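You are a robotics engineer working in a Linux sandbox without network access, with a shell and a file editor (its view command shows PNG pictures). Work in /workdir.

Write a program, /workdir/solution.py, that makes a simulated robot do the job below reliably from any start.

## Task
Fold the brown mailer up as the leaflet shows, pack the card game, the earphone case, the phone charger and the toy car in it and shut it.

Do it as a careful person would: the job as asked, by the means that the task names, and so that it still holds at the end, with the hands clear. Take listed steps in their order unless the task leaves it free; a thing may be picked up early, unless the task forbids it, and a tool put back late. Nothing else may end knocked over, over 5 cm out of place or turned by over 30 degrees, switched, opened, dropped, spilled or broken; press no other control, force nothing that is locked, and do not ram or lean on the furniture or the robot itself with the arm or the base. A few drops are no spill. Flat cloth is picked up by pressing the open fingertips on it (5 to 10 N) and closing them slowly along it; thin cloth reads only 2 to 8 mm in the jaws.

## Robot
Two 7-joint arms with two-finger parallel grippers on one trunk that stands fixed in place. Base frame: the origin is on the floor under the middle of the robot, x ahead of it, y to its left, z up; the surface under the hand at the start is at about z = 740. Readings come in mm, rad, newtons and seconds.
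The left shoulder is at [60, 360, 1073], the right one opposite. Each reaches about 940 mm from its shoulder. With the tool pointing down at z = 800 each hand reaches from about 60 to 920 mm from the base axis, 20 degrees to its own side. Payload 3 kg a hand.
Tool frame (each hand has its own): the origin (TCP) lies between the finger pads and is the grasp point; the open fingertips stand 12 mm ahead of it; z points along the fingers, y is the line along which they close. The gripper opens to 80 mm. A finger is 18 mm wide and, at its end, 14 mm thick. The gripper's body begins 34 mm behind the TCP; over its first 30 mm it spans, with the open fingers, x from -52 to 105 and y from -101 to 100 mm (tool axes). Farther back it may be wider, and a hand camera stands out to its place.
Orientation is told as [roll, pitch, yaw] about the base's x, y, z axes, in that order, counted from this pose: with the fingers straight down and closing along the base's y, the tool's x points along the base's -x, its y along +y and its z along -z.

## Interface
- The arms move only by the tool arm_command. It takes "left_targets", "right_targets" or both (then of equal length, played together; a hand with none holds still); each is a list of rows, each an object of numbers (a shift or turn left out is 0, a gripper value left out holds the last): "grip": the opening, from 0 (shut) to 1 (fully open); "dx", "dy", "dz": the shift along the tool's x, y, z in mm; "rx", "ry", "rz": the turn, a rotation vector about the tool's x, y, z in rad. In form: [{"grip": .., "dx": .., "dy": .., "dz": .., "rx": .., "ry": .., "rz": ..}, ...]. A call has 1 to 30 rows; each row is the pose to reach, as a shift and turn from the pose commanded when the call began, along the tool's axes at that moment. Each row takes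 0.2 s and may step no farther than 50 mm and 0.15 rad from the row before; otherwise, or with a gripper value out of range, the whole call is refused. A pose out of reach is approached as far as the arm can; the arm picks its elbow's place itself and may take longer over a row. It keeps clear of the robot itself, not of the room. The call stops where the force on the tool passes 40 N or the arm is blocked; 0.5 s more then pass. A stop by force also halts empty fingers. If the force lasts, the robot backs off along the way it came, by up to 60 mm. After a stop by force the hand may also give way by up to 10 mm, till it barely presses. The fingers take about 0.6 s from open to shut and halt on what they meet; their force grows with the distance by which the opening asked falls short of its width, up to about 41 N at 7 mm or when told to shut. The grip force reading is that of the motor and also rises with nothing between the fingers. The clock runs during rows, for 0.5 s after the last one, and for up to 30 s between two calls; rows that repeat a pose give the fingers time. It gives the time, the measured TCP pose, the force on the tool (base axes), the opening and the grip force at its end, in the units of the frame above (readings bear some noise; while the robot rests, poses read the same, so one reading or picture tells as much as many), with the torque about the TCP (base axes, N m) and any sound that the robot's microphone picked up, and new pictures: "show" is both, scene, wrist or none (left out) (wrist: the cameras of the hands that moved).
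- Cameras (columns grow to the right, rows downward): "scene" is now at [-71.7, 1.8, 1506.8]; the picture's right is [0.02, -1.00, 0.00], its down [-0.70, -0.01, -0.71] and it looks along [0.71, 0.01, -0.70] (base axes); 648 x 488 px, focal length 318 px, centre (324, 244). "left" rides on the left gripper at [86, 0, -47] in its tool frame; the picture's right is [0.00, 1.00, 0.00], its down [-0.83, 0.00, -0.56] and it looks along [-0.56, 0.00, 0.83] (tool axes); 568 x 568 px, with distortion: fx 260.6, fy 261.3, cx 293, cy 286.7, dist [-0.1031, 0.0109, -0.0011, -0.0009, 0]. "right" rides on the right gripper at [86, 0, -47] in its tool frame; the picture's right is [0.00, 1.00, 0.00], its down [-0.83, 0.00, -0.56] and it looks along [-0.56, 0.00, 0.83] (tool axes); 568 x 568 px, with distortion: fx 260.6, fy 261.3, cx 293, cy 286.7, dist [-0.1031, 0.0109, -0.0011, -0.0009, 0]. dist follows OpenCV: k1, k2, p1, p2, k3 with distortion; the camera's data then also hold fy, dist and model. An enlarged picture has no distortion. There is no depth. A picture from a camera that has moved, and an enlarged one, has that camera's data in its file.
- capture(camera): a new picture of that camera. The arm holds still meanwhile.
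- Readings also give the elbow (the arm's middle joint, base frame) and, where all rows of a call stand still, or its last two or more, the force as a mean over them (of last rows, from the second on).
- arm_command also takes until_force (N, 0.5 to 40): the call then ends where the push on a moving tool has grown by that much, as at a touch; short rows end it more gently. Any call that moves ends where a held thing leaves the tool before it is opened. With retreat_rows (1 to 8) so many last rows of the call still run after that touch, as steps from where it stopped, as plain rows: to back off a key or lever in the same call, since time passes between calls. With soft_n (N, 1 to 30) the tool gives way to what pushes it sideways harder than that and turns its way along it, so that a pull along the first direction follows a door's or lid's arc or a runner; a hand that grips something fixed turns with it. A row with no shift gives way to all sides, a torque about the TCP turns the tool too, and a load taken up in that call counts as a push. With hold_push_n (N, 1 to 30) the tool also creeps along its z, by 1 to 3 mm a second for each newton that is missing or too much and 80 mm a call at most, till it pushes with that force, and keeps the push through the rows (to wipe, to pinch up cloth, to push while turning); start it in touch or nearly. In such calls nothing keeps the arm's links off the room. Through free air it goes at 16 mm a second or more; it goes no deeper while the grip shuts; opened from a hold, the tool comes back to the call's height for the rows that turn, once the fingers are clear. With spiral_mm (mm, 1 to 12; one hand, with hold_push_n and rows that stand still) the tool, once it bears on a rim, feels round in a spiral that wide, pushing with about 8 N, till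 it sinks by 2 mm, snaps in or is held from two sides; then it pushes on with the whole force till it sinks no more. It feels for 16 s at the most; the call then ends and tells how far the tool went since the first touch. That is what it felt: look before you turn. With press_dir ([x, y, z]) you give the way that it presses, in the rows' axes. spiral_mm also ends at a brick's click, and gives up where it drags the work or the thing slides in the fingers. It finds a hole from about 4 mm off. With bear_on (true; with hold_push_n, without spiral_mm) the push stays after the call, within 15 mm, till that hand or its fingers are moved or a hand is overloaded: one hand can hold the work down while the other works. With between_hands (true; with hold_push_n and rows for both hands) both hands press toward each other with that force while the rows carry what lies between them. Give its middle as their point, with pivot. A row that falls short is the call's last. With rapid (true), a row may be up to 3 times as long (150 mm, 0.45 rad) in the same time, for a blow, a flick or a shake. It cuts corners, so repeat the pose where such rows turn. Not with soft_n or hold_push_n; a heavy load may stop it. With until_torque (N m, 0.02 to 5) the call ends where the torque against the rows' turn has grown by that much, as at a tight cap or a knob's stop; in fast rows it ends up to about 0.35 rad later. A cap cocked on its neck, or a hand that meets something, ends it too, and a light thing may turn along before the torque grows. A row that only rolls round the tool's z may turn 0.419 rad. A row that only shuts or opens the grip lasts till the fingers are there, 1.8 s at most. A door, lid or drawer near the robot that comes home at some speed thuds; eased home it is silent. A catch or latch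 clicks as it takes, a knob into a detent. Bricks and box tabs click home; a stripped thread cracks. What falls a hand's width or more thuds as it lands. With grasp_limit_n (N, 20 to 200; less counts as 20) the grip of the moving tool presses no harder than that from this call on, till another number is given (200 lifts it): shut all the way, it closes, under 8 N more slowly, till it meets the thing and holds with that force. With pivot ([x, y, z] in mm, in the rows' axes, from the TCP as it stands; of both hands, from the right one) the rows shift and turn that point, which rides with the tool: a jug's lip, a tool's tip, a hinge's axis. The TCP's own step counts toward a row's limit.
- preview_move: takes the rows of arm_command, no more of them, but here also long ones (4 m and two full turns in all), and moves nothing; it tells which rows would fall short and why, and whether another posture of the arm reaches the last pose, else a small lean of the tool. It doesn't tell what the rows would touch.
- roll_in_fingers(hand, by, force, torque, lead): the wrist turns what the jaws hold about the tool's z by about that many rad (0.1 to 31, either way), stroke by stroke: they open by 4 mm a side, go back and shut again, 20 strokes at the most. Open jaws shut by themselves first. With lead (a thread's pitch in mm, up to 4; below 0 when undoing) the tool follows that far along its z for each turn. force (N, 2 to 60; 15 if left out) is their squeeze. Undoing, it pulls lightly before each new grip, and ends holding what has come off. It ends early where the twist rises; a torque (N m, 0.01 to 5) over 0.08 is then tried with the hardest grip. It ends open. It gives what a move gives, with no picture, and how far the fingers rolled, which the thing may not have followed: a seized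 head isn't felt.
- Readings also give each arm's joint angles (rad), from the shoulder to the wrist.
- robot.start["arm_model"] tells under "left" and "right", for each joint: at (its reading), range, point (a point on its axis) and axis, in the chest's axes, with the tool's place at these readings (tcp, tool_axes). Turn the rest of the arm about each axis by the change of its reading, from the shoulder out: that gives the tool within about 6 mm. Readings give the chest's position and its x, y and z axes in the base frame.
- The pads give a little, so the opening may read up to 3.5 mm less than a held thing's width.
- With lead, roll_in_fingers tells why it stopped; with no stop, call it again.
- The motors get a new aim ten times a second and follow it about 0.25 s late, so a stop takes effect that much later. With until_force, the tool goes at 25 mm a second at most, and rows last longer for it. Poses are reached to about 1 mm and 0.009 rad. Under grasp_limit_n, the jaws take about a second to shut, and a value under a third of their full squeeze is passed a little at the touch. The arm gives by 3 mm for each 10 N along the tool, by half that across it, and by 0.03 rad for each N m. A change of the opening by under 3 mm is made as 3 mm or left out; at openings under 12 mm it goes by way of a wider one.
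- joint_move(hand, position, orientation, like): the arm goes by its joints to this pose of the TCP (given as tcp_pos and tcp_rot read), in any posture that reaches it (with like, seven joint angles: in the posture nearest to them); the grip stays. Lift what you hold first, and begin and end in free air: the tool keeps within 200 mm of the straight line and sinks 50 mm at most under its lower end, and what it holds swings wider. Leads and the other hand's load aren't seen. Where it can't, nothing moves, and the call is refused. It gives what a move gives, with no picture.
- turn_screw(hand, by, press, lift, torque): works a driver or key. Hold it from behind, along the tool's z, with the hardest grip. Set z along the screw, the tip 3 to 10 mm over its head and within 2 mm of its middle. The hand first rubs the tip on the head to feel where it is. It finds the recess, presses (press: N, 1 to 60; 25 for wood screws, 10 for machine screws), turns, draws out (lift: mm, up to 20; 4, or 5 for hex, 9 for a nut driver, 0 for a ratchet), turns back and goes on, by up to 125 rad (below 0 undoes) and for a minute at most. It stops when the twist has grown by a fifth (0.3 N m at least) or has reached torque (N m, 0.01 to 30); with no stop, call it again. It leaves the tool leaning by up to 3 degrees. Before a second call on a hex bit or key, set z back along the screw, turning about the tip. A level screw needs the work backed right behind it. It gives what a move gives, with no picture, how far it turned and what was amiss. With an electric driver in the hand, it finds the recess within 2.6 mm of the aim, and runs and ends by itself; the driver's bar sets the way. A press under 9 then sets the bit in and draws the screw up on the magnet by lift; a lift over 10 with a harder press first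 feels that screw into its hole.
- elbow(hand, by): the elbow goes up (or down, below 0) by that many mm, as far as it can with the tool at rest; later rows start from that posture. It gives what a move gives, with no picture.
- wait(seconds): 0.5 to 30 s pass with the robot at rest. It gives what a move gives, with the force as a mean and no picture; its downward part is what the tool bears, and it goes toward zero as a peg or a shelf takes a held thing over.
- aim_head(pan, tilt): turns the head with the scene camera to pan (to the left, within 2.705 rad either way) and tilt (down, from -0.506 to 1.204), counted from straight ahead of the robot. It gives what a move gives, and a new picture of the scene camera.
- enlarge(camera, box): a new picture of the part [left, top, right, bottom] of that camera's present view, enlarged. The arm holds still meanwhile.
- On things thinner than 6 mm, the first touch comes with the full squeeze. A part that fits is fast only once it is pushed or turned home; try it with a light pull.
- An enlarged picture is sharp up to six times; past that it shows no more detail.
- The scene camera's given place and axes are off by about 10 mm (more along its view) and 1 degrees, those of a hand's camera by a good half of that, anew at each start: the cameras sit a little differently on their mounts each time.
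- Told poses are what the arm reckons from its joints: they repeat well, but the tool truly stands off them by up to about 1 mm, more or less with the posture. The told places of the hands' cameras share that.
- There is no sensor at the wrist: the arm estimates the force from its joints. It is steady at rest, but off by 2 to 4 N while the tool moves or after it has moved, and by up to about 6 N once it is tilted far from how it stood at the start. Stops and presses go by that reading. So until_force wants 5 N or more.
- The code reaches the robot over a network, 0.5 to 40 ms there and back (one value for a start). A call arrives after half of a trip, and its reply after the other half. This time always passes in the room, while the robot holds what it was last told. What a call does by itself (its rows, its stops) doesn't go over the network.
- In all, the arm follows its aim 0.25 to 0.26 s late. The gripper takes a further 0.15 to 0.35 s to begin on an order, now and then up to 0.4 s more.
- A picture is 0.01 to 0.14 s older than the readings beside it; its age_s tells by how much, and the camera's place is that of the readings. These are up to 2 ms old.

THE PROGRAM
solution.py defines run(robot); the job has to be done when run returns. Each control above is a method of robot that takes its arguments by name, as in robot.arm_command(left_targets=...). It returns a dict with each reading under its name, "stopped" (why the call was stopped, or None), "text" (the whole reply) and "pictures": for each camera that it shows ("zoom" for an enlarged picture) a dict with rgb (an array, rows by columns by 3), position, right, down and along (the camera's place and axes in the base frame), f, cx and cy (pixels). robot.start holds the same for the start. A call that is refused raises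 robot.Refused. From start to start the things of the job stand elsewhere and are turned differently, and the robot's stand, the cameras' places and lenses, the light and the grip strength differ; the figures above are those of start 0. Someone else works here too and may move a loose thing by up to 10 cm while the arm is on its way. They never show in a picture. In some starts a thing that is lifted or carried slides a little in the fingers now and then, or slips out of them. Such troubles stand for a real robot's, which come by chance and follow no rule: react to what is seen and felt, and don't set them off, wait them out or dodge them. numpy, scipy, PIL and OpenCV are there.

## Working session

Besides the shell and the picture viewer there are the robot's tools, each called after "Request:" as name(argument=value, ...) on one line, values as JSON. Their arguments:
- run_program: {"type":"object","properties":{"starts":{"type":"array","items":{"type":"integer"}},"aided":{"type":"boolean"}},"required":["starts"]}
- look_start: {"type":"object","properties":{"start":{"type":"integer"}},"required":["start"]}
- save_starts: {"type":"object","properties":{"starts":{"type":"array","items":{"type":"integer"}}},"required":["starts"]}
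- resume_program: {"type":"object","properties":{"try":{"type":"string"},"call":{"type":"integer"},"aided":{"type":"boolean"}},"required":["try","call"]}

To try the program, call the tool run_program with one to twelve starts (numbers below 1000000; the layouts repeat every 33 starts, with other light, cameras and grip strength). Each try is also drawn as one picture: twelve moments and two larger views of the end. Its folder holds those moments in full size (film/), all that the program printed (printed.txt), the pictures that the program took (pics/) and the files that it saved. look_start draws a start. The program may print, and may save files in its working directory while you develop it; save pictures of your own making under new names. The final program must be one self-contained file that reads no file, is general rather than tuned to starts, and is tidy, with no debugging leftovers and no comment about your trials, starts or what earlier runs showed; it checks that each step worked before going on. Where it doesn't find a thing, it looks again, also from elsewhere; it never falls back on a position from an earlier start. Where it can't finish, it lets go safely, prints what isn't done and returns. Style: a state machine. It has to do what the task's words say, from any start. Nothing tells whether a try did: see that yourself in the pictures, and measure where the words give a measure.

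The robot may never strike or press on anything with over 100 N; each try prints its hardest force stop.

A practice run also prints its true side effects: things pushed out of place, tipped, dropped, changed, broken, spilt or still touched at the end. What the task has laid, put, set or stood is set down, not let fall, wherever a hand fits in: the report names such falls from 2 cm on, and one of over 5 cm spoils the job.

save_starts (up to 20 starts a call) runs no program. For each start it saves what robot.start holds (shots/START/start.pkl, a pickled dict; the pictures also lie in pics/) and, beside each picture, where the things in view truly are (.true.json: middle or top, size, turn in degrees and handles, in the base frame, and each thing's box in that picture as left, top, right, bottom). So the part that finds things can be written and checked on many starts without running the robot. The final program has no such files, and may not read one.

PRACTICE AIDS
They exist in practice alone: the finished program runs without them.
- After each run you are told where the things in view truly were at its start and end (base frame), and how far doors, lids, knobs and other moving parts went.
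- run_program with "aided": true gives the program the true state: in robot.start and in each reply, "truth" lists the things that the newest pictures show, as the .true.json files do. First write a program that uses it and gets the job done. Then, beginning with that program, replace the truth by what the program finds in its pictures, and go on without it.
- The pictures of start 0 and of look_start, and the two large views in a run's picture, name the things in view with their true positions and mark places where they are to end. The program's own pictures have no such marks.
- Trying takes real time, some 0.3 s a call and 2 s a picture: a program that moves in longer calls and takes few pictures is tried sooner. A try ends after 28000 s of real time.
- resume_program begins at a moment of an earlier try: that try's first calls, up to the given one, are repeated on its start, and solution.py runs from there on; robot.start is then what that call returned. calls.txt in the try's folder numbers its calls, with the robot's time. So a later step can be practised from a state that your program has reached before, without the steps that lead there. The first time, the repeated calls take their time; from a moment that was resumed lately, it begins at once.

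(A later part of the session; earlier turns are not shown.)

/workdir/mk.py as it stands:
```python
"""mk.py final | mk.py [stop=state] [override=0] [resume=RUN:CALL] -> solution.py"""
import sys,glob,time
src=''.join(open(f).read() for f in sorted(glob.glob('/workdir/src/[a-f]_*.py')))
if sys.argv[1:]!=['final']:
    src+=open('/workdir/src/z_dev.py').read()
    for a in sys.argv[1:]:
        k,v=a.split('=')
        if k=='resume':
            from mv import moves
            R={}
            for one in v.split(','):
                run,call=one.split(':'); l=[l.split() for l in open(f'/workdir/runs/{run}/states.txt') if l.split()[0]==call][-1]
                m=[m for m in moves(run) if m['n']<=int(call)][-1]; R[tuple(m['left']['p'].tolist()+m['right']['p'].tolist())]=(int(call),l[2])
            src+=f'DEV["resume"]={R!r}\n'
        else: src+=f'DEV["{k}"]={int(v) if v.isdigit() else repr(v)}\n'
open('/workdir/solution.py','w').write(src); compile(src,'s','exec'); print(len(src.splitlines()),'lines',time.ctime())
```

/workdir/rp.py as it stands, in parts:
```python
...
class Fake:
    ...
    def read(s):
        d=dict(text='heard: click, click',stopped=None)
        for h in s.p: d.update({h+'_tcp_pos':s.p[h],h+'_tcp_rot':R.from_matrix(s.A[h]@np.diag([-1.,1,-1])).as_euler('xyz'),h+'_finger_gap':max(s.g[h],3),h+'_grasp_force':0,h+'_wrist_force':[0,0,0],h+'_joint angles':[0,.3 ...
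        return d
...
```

```bash
cd /workdir && python mk.py final && wc solution.py && python -c "import ast;ast.parse(open('solution.py').read())" && python -m pyflakes solution.py 2>/dev/null; sed -n 225,300p src/f_job.py
```

```text
1726 lines Sun Jan  3 21:58:59 2027
 1726 10491 84653 solution.py
        poses = Rehearsal((fold_front,), (fold_back,)).poses
        station = choose_station(put_at({}, (0, 0, 0)), poses, self.tray, places, (places[0, 0], 150, yaw))
        return station, self.lies_at(station)

    def bring(self, poses, ideal_yaw, keep_free=np.zeros((0, 2)), yaws=range(-135, -55, 5)):
        """Carries the box to a place on the table where these poses can be taken."""
        edge = self.edge_at(200)
        places = np.vstack([combinations(edge + np.arange(62, 160, 10), range(0, 400, 10), yaws), place_of(self.mailer)])
        places = places[onto_table(MAILER["base"].outline, places)[..., 0].min(1) > edge]
        self.carry(choose_station(self.mailer, poses, self.tray, places, (570, 100, ideal_yaw), keep_free))

    def carry(self, station):
        arms = self.arms
        for _ in range(3):
            if self.lies_at(station):
                return
            grips = [Grip(side, 0, 4, 16) if self.packed else Grip(side, 30, 4, 36) for side in (RIGHT, LEFT)]
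            routes = [choose_route(self.mailer, {grip.side: [on_front_wall(grip)]}, self.tray, station, self.edge_at(200))
                      for grip in grips]
            costs = [cost + overreach(grip.side, [on_front_wall(grip)], place_of(self.mailer))[0].clip(0) ** 2
                     for grip, (_, cost) in zip(grips, routes)]
            choice = int(costs[1] + 5 < costs[0])
            grip, route = grips[choice], routes[choice][0]
            farthest = grip.side * np.max(grip.side * np.r_[route[:, 1], self.mailer["y"]])
            self.go({-grip.side: self.lookout(-grip.side, (560, farthest), 310)})
            self.go({grip.side: from_frame(on_front_wall(grip, 90, 180, grip.opening), arms.place)})
            self.hold(grip)
            carry_box(arms, grip, route)
            self.mailer = put_at(self.mailer, arms.place)
            leave_box(arms, grip)
            self.look()

    def hold(self, grip):
        take_box(self.arms, grip, self.mailer["front"])
        if not 1.5 < self.arms.gap(grip.side) < 8:
            raise StepFailed("the jaws did not close on the front wall")

    def drag_toward(self, station):
        """Slides and turns the blank with the fingertips of both hands. The left one alone fetches it within their reach."""
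        def halt_near(*place):
            places = place + combinations((-20, 0), range(0, 200, 10), [0])
            return choose_station(self.mailer, {side: [tip] for side, tip in tips.items()}, self.tray, places, place)

        place = place_of(self.mailer)
        to_turn = wrap(station[2] - place[2])
        change = np.clip(to_turn, -60, 60)
        for lean in (18, -18):
            tips = {LEFT: drag_tip(LEFT, place[2] + change / 2, 18), RIGHT: drag_tip(RIGHT, place[2] + change / 2, lean)}
            if in_reach := overreach(RIGHT, [tips[RIGHT]], place)[0] <= 0:
                break
        goal = halt_near(station[0] + 30, station[1] + 30, place[2])
        if not in_reach and not self.lies_at(goal):
            tips = {LEFT: drag_tip(LEFT, place[2], 18, 0)}
            self.go({RIGHT: self.lookout(RIGHT, goal, 310)})
        elif abs(to_turn) > 25:
            goal = halt_near(station[0] + 0.7 * (abs(to_turn) - 25), station[1], place[2] + change)
        else:
            goal = station
        route, _ = choose_route(self.mailer, {side: [tip] for side, tip in tips.items()}, self.tray, goal, self.edge_at(200))
        drag_blank(self.arms, tips, route)
        self.mailer = put_at(self.mailer, self.arms.place)
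        self.look()

    def align(self):
        """Brings the blank to the table's edge, in as many goes as it takes."""
        for _ in range(7):
            station, there = self.edge_station()
            if there:
                return "front"
            if self.mailer.get("front", 0) > 40:
                self.carry(station)
            else:
                self.drag_toward(station)
        raise StepFailed("the blank does not follow the fingers")

    # ------------------------------------------------------------ folding
```

Request:
run_program(starts=[32,172,205,154,76,110,113,116,118,123,128,135])

```text
start 32: the program ran to its end; ended at 441 s after 223 calls; force stops 1, the hardest at 40 N; side effects: none; picture: runs/052_start32/film.png
truly, at the start (base frame, mm): brown mailer middle [569.0, 74.0, 741.0], turned -121.0 degrees; card game middle [654.0, -217.0, 753.0], turned 96.0 degrees; brown mailer inside top [573.0, 72.0, 743.0], turned -121.0 degrees; earphone case middle [671.0, -295.0, 755.0], turned -173.0 degrees; phone charger middle [766.0, -281.0, 755.0], turned -179.0 degrees; toy car middle [755.0, -198.0, 754.0], turned -163.0 degrees; brown mailer front wall middle [496.0, 118.0, 741.0], turned to 0.0 degrees (shut 90.0, open 0.0); brown mailer right front ear middle [438.0, 19.0, 741.0], turned to -0.0 degrees (shut 90.0, open 0.0); brown mailer right outer wall middle [507.0, -31.0, 741.0], turned to -0.0 degrees (shut 90.0, open 0.0); brown mailer back wall middle [643.0, 31.0, 741.0], turned to -0.0 degrees (shut 90.0, open 0.0); brown mailer right wall top middle [490.0, -59.0, 741.0], turned to 0.0 degrees (shut 90.0, open 0.0); brown mailer left front ear middle [556.0, 216.0, 741.0], turned to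 -0.0 degrees (shut 90.0, open 0.0); brown mailer left outer wall middle [632.0, 180.0, 741.0], turned to -0.0 degrees (shut 90.0, open 0.0); brown mailer right back ear middle [583.0, -67.0, 741.0], turned to 0.0 degrees (shut 90.0, open 0.0); brown mailer right inner wall middle [474.0, -86.0, 741.0], turned to 0.0 degrees (shut 90.0, open 0.0); brown mailer left wall top middle [648.0, 208.0, 741.0], turned to 0.0 degrees (shut 90.0, open 0.0)
truly, at the end (base frame, mm): brown mailer left wall top middle [569.0, 196.0, 800.0], turned to 85.2 degrees (shut 90.0, open 0.0); brown mailer right wall top middle [569.0, 16.0, 800.0], turned to 84.4 degrees (shut 90.0, open 0.0); brown mailer left lid wing middle [569.0, 183.0, 776.0], turned to 103.2 degrees (shut 90.0, open 0.0); brown mailer left outer wall middle [569.0, 200.0, 771.0], turned to 89.5 degrees (shut 90.0, open 0.0); brown mailer left inner wall middle [569.0, 193.0, 772.0], turned to 94.1 degrees (shut 90.0, open 0.0); brown mailer right lid wing middle [570.0, 28.0, 776.0], turned to 101.3 degrees (shut 90.0, open 0.0); brown mailer right outer wall middle [569.0, 13.0, 771.0], turned to 89.5 degrees (shut 90.0, open 0.0); brown mailer right inner wall middle [569.0, 20.0, 772.0], turned to 94.9 degrees (shut 90.0, open 0.0); brown mailer lid middle [570.0, 106.0, 797.0], turned to 91.3 degrees (shut 90.0, open 0.0); brown mailer back wall middle [625.0, 106.0, 771.0], turned to 91.1 degrees (shut 90.0, open 0.0); brown mailer front wall middle [512.0, 106.0, 770.0], turned to 89.3 degrees (shut 90.0, open 0.0); lost property tray middle [713.0, -247.0, 748.0], turned 101.0 degrees
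truly, parts that move: brown mailer front wall turns from 90 (shut) to 0 (open) degrees: 0 at the start, 0 to 142.3 on the way, 89.3 at the end; brown mailer right front ear turns from 90 (shut) to 0 (open) degrees: -0 at the start, -16.6 to 172 on the way, 89.5 at the end; brown mailer right outer wall turns from 90 (shut) to 0 (open) degrees: -0 at the start, -0 to 90 on the way, 89.5 at the end; brown mailer back wall turns from 90 (shut) to 0 (open) degrees: -0 at the start, -0 to 150.7 on the way, 91.1 at the end; brown mailer right wall top turns from 90 (shut) to 0 (open) degrees: 0 at the start, 0 to 86.7 on the way, 84.4 at the end; brown mailer left front ear turns from 90 (shut) to 0 (open) degrees: -0 at the start, -16.6 to 172 on the way, 89.5 at the end; brown mailer left outer wall turns from 90 (shut) to 0 (open) degrees: -0 at the start, -0.6 to 90.4 on the way, 89.5 at the end; brown mailer right back ear turns from 90 (shut) to 0 (open) degrees: 0 at the start, -38.4 to 172 on the way, 89.5 at the end
The mailer is folded, packed and shut.

start 172: the program ran to its end; ended at 490 s after 245 calls; force stops 0; side effects: none; picture: runs/052_start172/film.png
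truly, at the start (base frame, mm): brown mailer middle [697.0, 344.0, 741.0], turned -26.0 degrees; card game middle [753.0, 79.0, 753.0], turned 71.0 degrees; brown mailer inside top [698.0, 347.0, 743.0], turned -26.0 degrees; earphone case middle [735.0, 1.0, 755.0], turned 162.0 degrees; phone charger middle [827.0, -27.0, 755.0], turned 156.0 degrees; toy car middle [852.0, 53.0, 754.0], turned 172.0 degrees; brown mailer left inner wall middle [529.0, 426.0, 741.0], turned to -0.0 degrees (shut 90.0, open 0.0); brown mailer left wall top middle [558.0, 412.0, 741.0], turned to -0.0 degrees (shut 90.0, open 0.0); brown mailer left front ear middle [556.0, 319.0, 741.0], turned to -0.0 degrees (shut 90.0, open 0.0); brown mailer left outer wall middle [587.0, 398.0, 741.0], turned to -0.0 degrees (shut 90.0, open 0.0); brown mailer left back ear middle [631.0, 470.0, 741.0], turned to 0.0 degrees (shut 90.0, open 0.0); brown mailer front wall middle [659.0, 267.0, 741.0], turned to 0.0 degrees (shut 90.0, open 0.0); brown mailer left lid wing middle [679.0, 542.0, 741.0], turned to 0.0 degrees (shut 90.0, open 0.0); brown mailer back wall middle [735.0, 421.0, 741.0], turned to -0.0 degrees (shut 90.0, open 0.0); brown mailer lid middle [772.0, 496.0, 741.0], turned to -0.0 degrees (shut 90.0, open 0.0)
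truly, at the end (base frame, mm): brown mailer left wall top middle [592.0, 211.0, 800.0], turned to 81.6 degrees (shut 90.0, open 0.0); brown mailer right wall top middle [595.0, 31.0, 800.0], turned to 87.5 degrees (shut 90.0, open 0.0); brown mailer left lid wing middle [593.0, 198.0, 776.0], turned to 103.2 degrees (shut 90.0, open 0.0); brown mailer left outer wall middle [592.0, 215.0, 771.0], turned to 89.6 degrees (shut 90.0, open 0.0); brown mailer left inner wall middle [592.0, 208.0, 772.0], turned to 97.6 degrees (shut 90.0, open 0.0); brown mailer right lid wing middle [595.0, 43.0, 776.0], turned to 101.2 degrees (shut 90.0, open 0.0); brown mailer right outer wall middle [595.0, 28.0, 771.0], turned to 89.5 degrees (shut 90.0, open 0.0); brown mailer right inner wall middle [595.0, 35.0, 771.0], turned to 91.7 degrees (shut 90.0, open 0.0); brown mailer lid middle [594.0, 121.0, 797.0], turned to 91.4 degrees (shut 90.0, open 0.0); brown mailer back wall middle [650.0, 122.0, 771.0], turned to 91.0 degrees (shut 90.0, open 0.0); brown mailer front wall middle [537.0, 120.0, 770.0], turned to 89.3 degrees (shut 90.0, open 0.0); lost property tray middle [794.0, 22.0, 748.0], turned 74.0 degrees
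truly, parts that move: brown mailer left inner wall turns from 90 (shut) to 0 (open) degrees: -0 at the start, -0 to 109.8 on the way, 97.6 at the end; brown mailer left wall top turns from 90 (shut) to 0 (open) degrees: -0 at the start, -0 to 81.8 on the way, 81.6 at the end; brown mailer left front ear turns from 90 (shut) to 0 (open) degrees: -0 at the start, -12 to 172 on the way, 89.5 at the end; brown mailer left outer wall turns from 90 (shut) to 0 (open) degrees: -0 at the start, -1.4 to 90.4 on the way, 89.6 at the end; brown mailer left back ear turns from 90 (shut) to 0 (open) degrees: 0 at the start, -28.3 to 165.6 on the way, 89.5 at the end; brown mailer front wall turns from 90 (shut) to 0 (open) degrees: 0 at the start, 0 to 140.6 on the way, 89.3 at the end; brown mailer left lid wing turns from 90 (shut) to 0 (open) degrees: 0 at the start, 0 to 172 on the way, 103.2 at the end; brown mailer back wall turns from 90 (shut) to 0 (open) degrees: -0 at the start, -0 to 148.3 on the way, 91 at the end
Trouble with packing the four things: the toy car is not between the fingers
The mailer is folded, packed and shut.

start 205: the program ran to its end; ended at 470 s after 232 calls; force stops 0; side effects: none; picture: runs/052_start205/film.png
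truly, at the start (base frame, mm): brown mailer middle [697.0, 344.0, 741.0], turned -26.0 degrees; card game middle [753.0, 79.0, 753.0], turned 71.0 degrees; brown mailer inside top [698.0, 347.0, 743.0], turned -26.0 degrees; earphone case middle [735.0, 1.0, 755.0], turned 162.0 degrees; phone charger middle [827.0, -27.0, 755.0], turned 156.0 degrees; toy car middle [852.0, 53.0, 754.0], turned 172.0 degrees; brown mailer left front ear middle [556.0, 319.0, 741.0], turned to -0.0 degrees (shut 90.0, open 0.0); brown mailer left outer wall middle [587.0, 398.0, 741.0], turned to -0.0 degrees (shut 90.0, open 0.0); brown mailer left wall top middle [558.0, 412.0, 741.0], turned to -0.0 degrees (shut 90.0, open 0.0); brown mailer left inner wall middle [529.0, 426.0, 741.0], turned to -0.0 degrees (shut 90.0, open 0.0); brown mailer front wall middle [659.0, 267.0, 741.0], turned to 0.0 degrees (shut 90.0, open 0.0); brown mailer left back ear middle [631.0, 470.0, 741.0], turned to 0.0 degrees (shut 90.0, open 0.0); lost property tray middle [793.0, 27.0, 748.0], turned 76.0 degrees; brown mailer back wall middle [735.0, 421.0, 741.0], turned to -0.0 degrees (shut 90.0, open 0.0); brown mailer right front ear middle [763.0, 218.0, 741.0], turned to -0.0 degrees (shut 90.0, open 0.0); brown mailer left lid wing middle [679.0, 542.0, 741.0], turned to 0.0 degrees (shut 90.0, open 0.0)
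truly, at the end (base frame, mm): brown mailer right wall top middle [590.0, 30.0, 800.0], turned to 83.2 degrees (shut 90.0, open 0.0); brown mailer left wall top middle [587.0, 211.0, 800.0], turned to 82.8 degrees (shut 90.0, open 0.0); brown mailer right lid wing middle [591.0, 43.0, 776.0], turned to 101.1 degrees (shut 90.0, open 0.0); brown mailer right outer wall middle [590.0, 27.0, 771.0], turned to 89.6 degrees (shut 90.0, open 0.0); brown mailer right inner wall middle [590.0, 34.0, 772.0], turned to 96.1 degrees (shut 90.0, open 0.0); brown mailer left lid wing middle [588.0, 198.0, 776.0], turned to 103.2 degrees (shut 90.0, open 0.0); brown mailer left outer wall middle [587.0, 214.0, 771.0], turned to 89.6 degrees (shut 90.0, open 0.0); brown mailer left inner wall middle [588.0, 207.0, 772.0], turned to 96.5 degrees (shut 90.0, open 0.0); brown mailer lid middle [589.0, 121.0, 797.0], turned to 91.4 degrees (shut 90.0, open 0.0); brown mailer back wall middle [645.0, 122.0, 771.0], turned to 91.0 degrees (shut 90.0, open 0.0); brown mailer front wall middle [532.0, 120.0, 770.0], turned to 89.3 degrees (shut 90.0, open 0.0); lost property tray middle [794.0, 22.0, 748.0], turned 75.0 degrees
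truly, parts that move: brown mailer left front ear turns from 90 (shut) to 0 (open) degrees: -0 at the start, -10.3 to 172 on the way, 89.5 at the end; brown mailer left outer wall turns from 90 (shut) to 0 (open) degrees: -0 at the start, -1.6 to 90.4 on the way, 89.6 at the end; brown mailer left wall top turns from 90 (shut) to 0 (open) degrees: -0 at the start, -0 to 84.7 on the way, 82.8 at the end; brown mailer left inner wall turns from 90 (shut) to 0 (open) degrees: -0 at the start, -0 to 107 on the way, 96.5 at the end; brown mailer front wall turns from 90 (shut) to 0 (open) degrees: 0 at the start, 0 to 139.8 on the way, 89.3 at the end; brown mailer left back ear turns from 90 (shut) to 0 (open) degrees: 0 at the start, -36.5 to 171.3 on the way, 89.5 at the end; brown mailer back wall turns from 90 (shut) to 0 (open) degrees: -0 at the start, -0 to 150.1 on the way, 91 at the end; brown mailer right front ear turns from 90 (shut) to 0 (open) degrees: -0 at the start, -10.3 to 172 on the way, 89.5 at the end
The mailer is folded, packed and shut.

start 154: the program ran to its end; ended at 495 s after 238 calls; force stops 0; side effects: none; picture: runs/052_start154/film.png
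truly, at the start (base frame, mm): brown mailer middle [639.0, 268.0, 741.0], turned -12.0 degrees; card game middle [692.0, -48.0, 753.0], turned 175.0 degrees; brown mailer inside top [640.0, 272.0, 743.0], turned -12.0 degrees; earphone case middle [772.0, -46.0, 755.0], turned -94.0 degrees; phone charger middle [775.0, 50.0, 755.0], turned -100.0 degrees; toy car middle [692.0, 54.0, 754.0], turned -84.0 degrees; brown mailer left inner wall middle [457.0, 307.0, 741.0], turned to -0.0 degrees (shut 90.0, open 0.0); brown mailer left wall top middle [488.0, 301.0, 741.0], turned to -0.0 degrees (shut 90.0, open 0.0); brown mailer left outer wall middle [520.0, 294.0, 741.0], turned to -0.0 degrees (shut 90.0, open 0.0); brown mailer left front ear middle [509.0, 210.0, 741.0], turned to -0.0 degrees (shut 90.0, open 0.0); brown mailer left back ear middle [545.0, 375.0, 741.0], turned to 0.0 degrees (shut 90.0, open 0.0); lost property tray middle [732.0, 4.0, 748.0], turned -180.0 degrees; brown mailer front wall middle [622.0, 185.0, 741.0], turned to 0.0 degrees (shut 90.0, open 0.0); brown mailer left lid wing middle [574.0, 457.0, 741.0], turned to 0.0 degrees (shut 90.0, open 0.0); brown mailer back wall middle [657.0, 352.0, 741.0], turned to -0.0 degrees (shut 90.0, open 0.0); brown mailer lid middle [675.0, 434.0, 741.0], turned to -0.0 degrees (shut 90.0, open 0.0)
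truly, at the end (base frame, mm): brown mailer right wall top middle [556.0, 27.0, 800.0], turned to 85.4 degrees (shut 90.0, open 0.0); brown mailer left wall top middle [554.0, 207.0, 800.0], turned to 84.1 degrees (shut 90.0, open 0.0); brown mailer right lid wing middle [557.0, 39.0, 776.0], turned to 101.3 degrees (shut 90.0, open 0.0); brown mailer right outer wall middle [556.0, 24.0, 771.0], turned to 89.5 degrees (shut 90.0, open 0.0); brown mailer right inner wall middle [556.0, 31.0, 772.0], turned to 93.9 degrees (shut 90.0, open 0.0); brown mailer left lid wing middle [555.0, 194.0, 776.0], turned to 103.2 degrees (shut 90.0, open 0.0); brown mailer left outer wall middle [554.0, 211.0, 771.0], turned to 89.5 degrees (shut 90.0, open 0.0); brown mailer left inner wall middle [555.0, 204.0, 772.0], turned to 95.2 degrees (shut 90.0, open 0.0); brown mailer lid middle [556.0, 117.0, 797.0], turned to 91.5 degrees (shut 90.0, open 0.0); brown mailer back wall middle [611.0, 118.0, 771.0], turned to 90.9 degrees (shut 90.0, open 0.0); brown mailer front wall middle [499.0, 117.0, 770.0], turned to 89.3 degrees (shut 90.0, open 0.0); lost property tray middle [732.0, 4.0, 748.0], turned -180.0 degrees
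truly, parts that move: brown mailer left inner wall turns from 90 (shut) to 0 (open) degrees: -0 at the start, -0 to 109.9 on the way, 95.2 at the end; brown mailer left wall top turns from 90 (shut) to 0 (open) degrees: -0 at the start, -0 to 85.9 on the way, 84.1 at the end; brown mailer left outer wall turns from 90 (shut) to 0 (open) degrees: -0 at the start, -1.7 to 90.4 on the way, 89.5 at the end; brown mailer left front ear turns from 90 (shut) to 0 (open) degrees: -0 at the start, -12.1 to 172 on the way, 89.5 at the end; brown mailer left back ear turns from 90 (shut) to 0 (open) degrees: 0 at the start, -47.7 to 172 on the way, 89.5 at the end; brown mailer front wall turns from 90 (shut) to 0 (open) degrees: 0 at the start, 0 to 140.6 on the way, 89.3 at the end; brown mailer left lid wing turns from 90 (shut) to 0 (open) degrees: 0 at the start, 0 to 172 on the way, 103.2 at the end; brown mailer back wall turns from 90 (shut) to 0 (open) degrees: -0 at the start, -0 to 153.2 on the way, 90.9 at the end
Trouble with packing the four things: a finger came down on the earphone case or its neighbour
The mailer is folded, packed and shut.

start 76: the program ran to its end; ended at 541 s after 254 calls; force stops 2, the hardest at 40 N; side effects: none; picture: runs/052_start76/film.png
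truly, at the start (base frame, mm): brown mailer middle [678.0, 263.0, 741.0], turned 11.0 degrees; card game middle [612.0, -33.0, 753.0], turned 150.0 degrees; brown mailer inside top [677.0, 267.0, 743.0], turned 11.0 degrees; earphone case middle [686.0, -65.0, 755.0], turned -119.0 degrees; phone charger middle [729.0, 20.0, 755.0], turned -125.0 degrees; toy car middle [655.0, 59.0, 754.0], turned -109.0 degrees; brown mailer left back ear middle [549.0, 323.0, 741.0], turned to 0.0 degrees (shut 90.0, open 0.0); brown mailer left outer wall middle [557.0, 239.0, 741.0], turned to -0.0 degrees (shut 90.0, open 0.0); brown mailer left wall top middle [526.0, 233.0, 741.0], turned to -0.0 degrees (shut 90.0, open 0.0); brown mailer left inner wall middle [495.0, 227.0, 741.0], turned to -0.0 degrees (shut 90.0, open 0.0); brown mailer left lid wing middle [544.0, 410.0, 741.0], turned to 0.0 degrees (shut 90.0, open 0.0); brown mailer back wall middle [661.0, 347.0, 741.0], turned to -0.0 degrees (shut 90.0, open 0.0); brown mailer left front ear middle [581.0, 158.0, 741.0], turned to -0.0 degrees (shut 90.0, open 0.0); lost property tray middle [671.0, -3.0, 748.0], turned 155.0 degrees; brown mailer lid middle [645.0, 429.0, 741.0], turned to -0.0 degrees (shut 90.0, open 0.0); brown mailer front wall middle [694.0, 179.0, 741.0], turned to 0.0 degrees (shut 90.0, open 0.0)
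truly, at the end (base frame, mm): brown mailer left wall top middle [560.0, 291.0, 800.0], turned to 84.0 degrees (shut 90.0, open 0.0); brown mailer right wall top middle [541.0, 111.0, 800.0], turned to 81.9 degrees (shut 90.0, open 0.0); brown mailer left lid wing middle [559.0, 278.0, 776.0], turned to 103.2 degrees (shut 90.0, open 0.0); brown mailer left outer wall middle [561.0, 294.0, 771.0], turned to 89.5 degrees (shut 90.0, open 0.0); brown mailer left inner wall middle [560.0, 287.0, 772.0], turned to 95.2 degrees (shut 90.0, open 0.0); brown mailer right lid wing middle [542.0, 123.0, 776.0], turned to 100.9 degrees (shut 90.0, open 0.0); brown mailer right outer wall middle [541.0, 108.0, 771.0], turned to 89.6 degrees (shut 90.0, open 0.0); brown mailer right inner wall middle [541.0, 115.0, 772.0], turned to 97.3 degrees (shut 90.0, open 0.0); brown mailer lid middle [551.0, 201.0, 797.0], turned to 91.1 degrees (shut 90.0, open 0.0); brown mailer front wall middle [494.0, 207.0, 770.0], turned to 89.2 degrees (shut 90.0, open 0.0); brown mailer tuck flap middle [497.0, 207.0, 769.0], turned to 88.4 degrees (shut 90.0, open 0.0); brown mailer back wall middle [606.0, 195.0, 771.0], turned to 91.3 degrees (shut 90.0, open 0.0); lost property tray middle [676.0, -20.0, 748.0], turned 155.0 degrees
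truly, parts that move: brown mailer left back ear turns from 90 (shut) to 0 (open) degrees: 0 at the start, -47 to 172 on the way, 89.5 at the end; brown mailer left outer wall turns from 90 (shut) to 0 (open) degrees: -0 at the start, -0.9 to 90 on the way, 89.5 at the end; brown mailer left wall top turns from 90 (shut) to 0 (open) degrees: -0 at the start, -0 to 87.1 on the way, 84 at the end; brown mailer left inner wall turns from 90 (shut) to 0 (open) degrees: -0 at the start, -0 to 111 on the way, 95.2 at the end; brown mailer left lid wing turns from 90 (shut) to 0 (open) degrees: 0 at the start, -0.3 to 172 on the way, 103.2 at the end; brown mailer back wall turns from 90 (shut) to 0 (open) degrees: -0 at the start, -0 to 152.9 on the way, 91.3 at the end; brown mailer left front ear turns from 90 (shut) to 0 (open) degrees: -0 at the start, -9.3 to 172 on the way, 89.5 at the end; brown mailer lid turns from 90 (shut) to 0 (open) degrees: -0 at the start, -20.3 to 91.2 on the way, 91.1 at the end
Trouble with folding the back wall: the back wall does not stay up
The mailer is folded, packed and shut.

start 110: the program ran to its end; ended at 447 s after 210 calls; force stops 1, the hardest at 40 N; side effects: none; picture: runs/052_start110/film.png
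truly, at the start (base frame, mm): brown mailer middle [615.0, 218.0, 741.0], turned -11.0 degrees; card game middle [726.0, -167.0, 753.0], turned 37.0 degrees; brown mailer inside top [616.0, 222.0, 743.0], turned -11.0 degrees; earphone case middle [668.0, -222.0, 755.0], turned 128.0 degrees; phone charger middle [729.0, -296.0, 755.0], turned 122.0 degrees; toy car middle [794.0, -243.0, 754.0], turned 138.0 degrees; brown mailer back wall middle [631.0, 302.0, 741.0], turned to -0.0 degrees (shut 90.0, open 0.0); brown mailer front wall middle [599.0, 135.0, 741.0], turned to 0.0 degrees (shut 90.0, open 0.0); brown mailer left outer wall middle [495.0, 242.0, 741.0], turned to -0.0 degrees (shut 90.0, open 0.0); brown mailer left back ear middle [518.0, 323.0, 741.0], turned to 0.0 degrees (shut 90.0, open 0.0); brown mailer left front ear middle [486.0, 158.0, 741.0], turned to -0.0 degrees (shut 90.0, open 0.0); brown mailer left wall top middle [463.0, 248.0, 741.0], turned to -0.0 degrees (shut 90.0, open 0.0); brown mailer right outer wall middle [735.0, 195.0, 741.0], turned to -0.0 degrees (shut 90.0, open 0.0); brown mailer right back ear middle [744.0, 279.0, 741.0], turned to 0.0 degrees (shut 90.0, open 0.0); brown mailer lid middle [647.0, 385.0, 741.0], turned to -0.0 degrees (shut 90.0, open 0.0); brown mailer right front ear middle [712.0, 114.0, 741.0], turned to -0.0 degrees (shut 90.0, open 0.0)
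truly, at the end (base frame, mm): brown mailer left wall top middle [563.0, 198.0, 800.0], turned to 80.8 degrees (shut 90.0, open 0.0); brown mailer right wall top middle [569.0, 18.0, 800.0], turned to 82.4 degrees (shut 90.0, open 0.0); brown mailer left lid wing middle [564.0, 185.0, 776.0], turned to 103.2 degrees (shut 90.0, open 0.0); brown mailer left outer wall middle [563.0, 201.0, 771.0], turned to 89.6 degrees (shut 90.0, open 0.0); brown mailer left inner wall middle [563.0, 194.0, 772.0], turned to 98.4 degrees (shut 90.0, open 0.0); brown mailer right lid wing middle [569.0, 30.0, 776.0], turned to 101.4 degrees (shut 90.0, open 0.0); brown mailer right outer wall middle [569.0, 14.0, 771.0], turned to 89.6 degrees (shut 90.0, open 0.0); brown mailer right inner wall middle [569.0, 21.0, 772.0], turned to 96.9 degrees (shut 90.0, open 0.0); brown mailer lid middle [566.0, 108.0, 797.0], turned to 91.3 degrees (shut 90.0, open 0.0); brown mailer back wall middle [622.0, 110.0, 771.0], turned to 91.1 degrees (shut 90.0, open 0.0); brown mailer front wall middle [509.0, 106.0, 770.0], turned to 89.3 degrees (shut 90.0, open 0.0); lost property tray middle [731.0, -233.0, 748.0], turned 42.0 degrees
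truly, parts that move: brown mailer back wall turns from 90 (shut) to 0 (open) degrees: -0 at the start, -0 to 149.3 on the way, 91.1 at the end; brown mailer front wall turns from 90 (shut) to 0 (open) degrees: 0 at the start, 0 to 140.1 on the way, 89.3 at the end; brown mailer left outer wall turns from 90 (shut) to 0 (open) degrees: -0 at the start, -0.4 to 90.3 on the way, 89.6 at the end; brown mailer left back ear turns from 90 (shut) to 0 (open) degrees: 0 at the start, -32.7 to 162.1 on the way, 89.5 at the end; brown mailer left front ear turns from 90 (shut) to 0 (open) degrees: -0 at the start, -11.1 to 172 on the way, 89.5 at the end; brown mailer left wall top turns from 90 (shut) to 0 (open) degrees: -0 at the start, -0 to 81.7 on the way, 80.8 at the end; brown mailer right outer wall turns from 90 (shut) to 0 (open) degrees: -0 at the start, -0 to 90 on the way, 89.6 at the end; brown mailer right back ear turns from 90 (shut) to 0 (open) degrees: 0 at the start, -32.7 to 172 on the way, 89.5 at the end
The mailer is folded, packed and shut.

start 113: the program ran to its end; ended at 440 s after 216 calls; force stops 0; side effects: none; picture: runs/052_start113/film.png
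truly, at the start (base frame, mm): brown mailer middle [544.0, 226.0, 741.0], turned -76.0 degrees; card game middle [674.0, -169.0, 753.0], turned -42.0 degrees; brown mailer inside top [548.0, 227.0, 743.0], turned -76.0 degrees; earphone case middle [609.0, -123.0, 755.0], turned 49.0 degrees; phone charger middle [548.0, -198.0, 755.0], turned 43.0 degrees; toy car middle [613.0, -251.0, 754.0], turned 59.0 degrees; lost property tray middle [611.0, -187.0, 748.0], turned -37.0 degrees; brown mailer front wall middle [461.0, 206.0, 741.0], turned to 0.0 degrees (shut 90.0, open 0.0); brown mailer left front ear middle [435.0, 318.0, 741.0], turned to -0.0 degrees (shut 90.0, open 0.0); brown mailer left outer wall middle [515.0, 345.0, 741.0], turned to -0.0 degrees (shut 90.0, open 0.0); brown mailer left wall top middle [507.0, 377.0, 741.0], turned to 0.0 degrees (shut 90.0, open 0.0); brown mailer back wall middle [627.0, 246.0, 741.0], turned to -0.0 degrees (shut 90.0, open 0.0); brown mailer left back ear middle [599.0, 357.0, 741.0], turned to 0.0 degrees (shut 90.0, open 0.0); brown mailer left inner wall middle [500.0, 408.0, 741.0], turned to 0.0 degrees (shut 90.0, open 0.0); brown mailer right front ear middle [489.0, 95.0, 741.0], turned to -0.0 degrees (shut 90.0, open 0.0); brown mailer right outer wall middle [573.0, 107.0, 741.0], turned to -0.0 degrees (shut 90.0, open 0.0)
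truly, at the end (base frame, mm): brown mailer left wall top middle [571.0, 231.0, 800.0], turned to 82.5 degrees (shut 90.0, open 0.0); brown mailer right wall top middle [557.0, 51.0, 800.0], turned to 81.0 degrees (shut 90.0, open 0.0); brown mailer left lid wing middle [570.0, 218.0, 776.0], turned to 103.2 degrees (shut 90.0, open 0.0); brown mailer right lid wing middle [558.0, 63.0, 776.0], turned to 101.1 degrees (shut 90.0, open 0.0); brown mailer left outer wall middle [571.0, 234.0, 771.0], turned to 89.6 degrees (shut 90.0, open 0.0); brown mailer right outer wall middle [557.0, 47.0, 771.0], turned to 89.6 degrees (shut 90.0, open 0.0); brown mailer left inner wall middle [571.0, 227.0, 772.0], turned to 96.7 degrees (shut 90.0, open 0.0); brown mailer right inner wall middle [557.0, 55.0, 772.0], turned to 98.2 degrees (shut 90.0, open 0.0); brown mailer lid middle [565.0, 141.0, 797.0], turned to 91.3 degrees (shut 90.0, open 0.0); brown mailer back wall middle [620.0, 136.0, 771.0], turned to 91.1 degrees (shut 90.0, open 0.0); brown mailer front wall middle [507.0, 145.0, 770.0], turned to 89.3 degrees (shut 90.0, open 0.0); lost property tray middle [611.0, -187.0, 748.0], turned -37.0 degrees; mailer leaflet middle [982.0, 231.0, 873.0], turned -91.0 degrees
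truly, parts that move: brown mailer front wall turns from 90 (shut) to 0 (open) degrees: 0 at the start, 0 to 141.3 on the way, 89.3 at the end; brown mailer left front ear turns from 90 (shut) to 0 (open) degrees: -0 at the start, -13.5 to 172 on the way, 89.5 at the end; brown mailer left outer wall turns from 90 (shut) to 0 (open) degrees: -0 at the start, -1.7 to 90.4 on the way, 89.6 at the end; brown mailer left wall top turns from 90 (shut) to 0 (open) degrees: 0 at the start, 0 to 84.5 on the way, 82.5 at the end; brown mailer back wall turns from 90 (shut) to 0 (open) degrees: -0 at the start, -0 to 151.7 on the way, 91.1 at the end; brown mailer left back ear turns from 90 (shut) to 0 (open) degrees: 0 at the start, -42.3 to 171 on the way, 89.5 at the end; brown mailer left inner wall turns from 90 (shut) to 0 (open) degrees: 0 at the start, 0 to 107.6 on the way, 96.7 at the end; brown mailer right front ear turns from 90 (shut) to 0 (open) degrees: -0 at the start, -13.5 to 172 on the way, 89.5 at the end
The mailer is folded, packed and shut.

start 116: the program ran to its end; ended at 564 s after 263 calls; force stops 0; side effects: none; picture: runs/052_start116/film.png
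truly, at the start (base frame, mm): brown mailer middle [599.0, 222.0, 741.0], turned -44.0 degrees; card game middle [701.0, -237.0, 753.0], turned -176.0 degrees; brown mailer inside top [601.0, 225.0, 743.0], turned -44.0 degrees; earphone case middle [780.0, -222.0, 755.0], turned -85.0 degrees; phone charger middle [767.0, -126.0, 755.0], turned -91.0 degrees; toy car middle [684.0, -136.0, 754.0], turned -75.0 degrees; brown mailer front wall middle [540.0, 161.0, 741.0], turned to 0.0 degrees (shut 90.0, open 0.0); brown mailer left front ear middle [457.0, 241.0, 741.0], turned to -0.0 degrees (shut 90.0, open 0.0); brown mailer left outer wall middle [510.0, 307.0, 741.0], turned to -0.0 degrees (shut 90.0, open 0.0); lost property tray middle [732.0, -179.0, 748.0], turned -171.0 degrees; brown mailer left wall top middle [486.0, 329.0, 741.0], turned to 0.0 degrees (shut 90.0, open 0.0); brown mailer right front ear middle [624.0, 82.0, 741.0], turned to -0.0 degrees (shut 90.0, open 0.0); brown mailer left inner wall middle [463.0, 351.0, 741.0], turned to 0.0 degrees (shut 90.0, open 0.0); brown mailer back wall middle [658.0, 285.0, 741.0], turned to -0.0 degrees (shut 90.0, open 0.0); brown mailer right outer wall middle [687.0, 138.0, 741.0], turned to -0.0 degrees (shut 90.0, open 0.0); brown mailer left back ear middle [573.0, 363.0, 741.0], turned to 0.0 degrees (shut 90.0, open 0.0)
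truly, at the end (base frame, mm): brown mailer left wall top middle [572.0, 239.0, 800.0], turned to 81.9 degrees (shut 90.0, open 0.0); brown mailer right wall top middle [565.0, 59.0, 800.0], turned to 80.9 degrees (shut 90.0, open 0.0); brown mailer left lid wing middle [572.0, 226.0, 776.0], turned to 103.2 degrees (shut 90.0, open 0.0); brown mailer left outer wall middle [572.0, 242.0, 771.0], turned to 89.6 degrees (shut 90.0, open 0.0); brown mailer left inner wall middle [571.0, 235.0, 772.0], turned to 97.3 degrees (shut 90.0, open 0.0); brown mailer right lid wing middle [566.0, 71.0, 776.0], turned to 101.4 degrees (shut 90.0, open 0.0); brown mailer right outer wall middle [565.0, 56.0, 771.0], turned to 89.6 degrees (shut 90.0, open 0.0); brown mailer right inner wall middle [566.0, 63.0, 772.0], turned to 98.3 degrees (shut 90.0, open 0.0); brown mailer lid middle [569.0, 149.0, 797.0], turned to 91.3 degrees (shut 90.0, open 0.0); brown mailer front wall middle [512.0, 151.0, 770.0], turned to 89.2 degrees (shut 90.0, open 0.0); brown mailer back wall middle [624.0, 147.0, 771.0], turned to 91.1 degrees (shut 90.0, open 0.0); lost property tray middle [732.0, -179.0, 748.0], turned -171.0 degrees
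truly, parts that move: brown mailer front wall turns from 90 (shut) to 0 (open) degrees: 0 at the start, 0 to 142 on the way, 89.2 at the end; brown mailer left front ear turns from 90 (shut) to 0 (open) degrees: -0 at the start, -15.9 to 172 on the way, 89.5 at the end; brown mailer left outer wall turns from 90 (shut) to 0 (open) degrees: -0 at the start, -0.7 to 90.4 on the way, 89.6 at the end; brown mailer left wall top turns from 90 (shut) to 0 (open) degrees: 0 at the start, 0 to 84.1 on the way, 81.9 at the end; brown mailer right front ear turns from 90 (shut) to 0 (open) degrees: -0 at the start, -15.9 to 172 on the way, 89.5 at the end; brown mailer left inner wall turns from 90 (shut) to 0 (open) degrees: 0 at the start, 0 to 111.6 on the way, 97.3 at the end; brown mailer back wall turns from 90 (shut) to 0 (open) degrees: -0 at the start, -0 to 150.6 on the way, 91.1 at the end; brown mailer right outer wall turns from 90 (shut) to 0 (open) degrees: -0 at the start, -0 to 90.4 on the way, 89.6 at the end
Trouble with folding the right side: the tabs did not click into their slots
Trouble with packing the four things: the toy car is not between the fingers
The mailer is folded, packed and shut.

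start 118: the program ran to its end; ended at 452 s after 216 calls; force stops 0; side effects: none; picture: runs/052_start118/film.png
truly, at the start (base frame, mm): brown mailer middle [589.0, 134.0, 741.0], turned 39.0 degrees; card game middle [652.0, -182.0, 753.0], turned -15.0 degrees; brown mailer inside top [586.0, 137.0, 743.0], turned 39.0 degrees; earphone case middle [572.0, -171.0, 755.0], turned 76.0 degrees; phone charger middle [553.0, -265.0, 755.0], turned 70.0 degrees; toy car middle [635.0, -283.0, 754.0], turned 86.0 degrees; brown mailer right outer wall middle [684.0, 210.0, 741.0], turned to -0.0 degrees (shut 90.0, open 0.0); brown mailer right wall top middle [710.0, 230.0, 741.0], turned to 0.0 degrees (shut 90.0, open 0.0); brown mailer right back ear middle [626.0, 271.0, 741.0], turned to 0.0 degrees (shut 90.0, open 0.0); brown mailer right front ear middle [731.0, 140.0, 741.0], turned to -0.0 degrees (shut 90.0, open 0.0); brown mailer back wall middle [535.0, 200.0, 741.0], turned to -0.0 degrees (shut 90.0, open 0.0); brown mailer front wall middle [642.0, 67.0, 741.0], turned to 0.0 degrees (shut 90.0, open 0.0); brown mailer right inner wall middle [734.0, 250.0, 741.0], turned to 0.0 degrees (shut 90.0, open 0.0); brown mailer right lid wing middle [563.0, 331.0, 741.0], turned to 0.0 degrees (shut 90.0, open 0.0); brown mailer lid middle [483.0, 266.0, 741.0], turned to -0.0 degrees (shut 90.0, open 0.0); brown mailer left outer wall middle [493.0, 57.0, 741.0], turned to -0.0 degrees (shut 90.0, open 0.0)
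truly, at the end (base frame, mm): brown mailer right wall top middle [565.0, 8.0, 800.0], turned to 80.6 degrees (shut 90.0, open 0.0); brown mailer left wall top middle [562.0, 188.0, 800.0], turned to 83.7 degrees (shut 90.0, open 0.0); brown mailer right lid wing middle [565.0, 20.0, 776.0], turned to 101.1 degrees (shut 90.0, open 0.0); brown mailer left lid wing middle [563.0, 175.0, 776.0], turned to 103.2 degrees (shut 90.0, open 0.0); brown mailer left outer wall middle [562.0, 191.0, 771.0], turned to 89.6 degrees (shut 90.0, open 0.0); brown mailer right outer wall middle [565.0, 4.0, 771.0], turned to 89.6 degrees (shut 90.0, open 0.0); brown mailer right inner wall middle [565.0, 11.0, 772.0], turned to 98.6 degrees (shut 90.0, open 0.0); brown mailer left inner wall middle [562.0, 184.0, 772.0], turned to 95.6 degrees (shut 90.0, open 0.0); brown mailer lid middle [564.0, 98.0, 797.0], turned to 91.5 degrees (shut 90.0, open 0.0); brown mailer back wall middle [620.0, 99.0, 771.0], turned to 90.9 degrees (shut 90.0, open 0.0); brown mailer front wall middle [507.0, 97.0, 770.0], turned to 89.3 degrees (shut 90.0, open 0.0); lost property tray middle [604.0, -227.0, 748.0], turned -10.0 degrees
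truly, parts that move: brown mailer right outer wall turns from 90 (shut) to 0 (open) degrees: -0 at the start, -0 to 90.1 on the way, 89.6 at the end; brown mailer right wall top turns from 90 (shut) to 0 (open) degrees: 0 at the start, 0 to 84.4 on the way, 80.6 at the end; brown mailer right back ear turns from 90 (shut) to 0 (open) degrees: 0 at the start, -27.8 to 172 on the way, 89.5 at the end; brown mailer right front ear turns from 90 (shut) to 0 (open) degrees: -0 at the start, -16.1 to 172 on the way, 89.5 at the end; brown mailer back wall turns from 90 (shut) to 0 (open) degrees: -0 at the start, -0 to 148.1 on the way, 90.9 at the end; brown mailer front wall turns from 90 (shut) to 0 (open) degrees: 0 at the start, 0 to 142.1 on the way, 89.3 at the end; brown mailer right inner wall turns from 90 (shut) to 0 (open) degrees: 0 at the start, 0 to 110.6 on the way, 98.6 at the end; brown mailer right lid wing turns from 90 (shut) to 0 (open) degrees: 0 at the start, -0.5 to 172 on the way, 101.1 at the end
The mailer is folded, packed and shut.

start 123: the program ran to its end; ended at 453 s after 219 calls; force stops 0; side effects: none; picture: runs/052_start123/film.png
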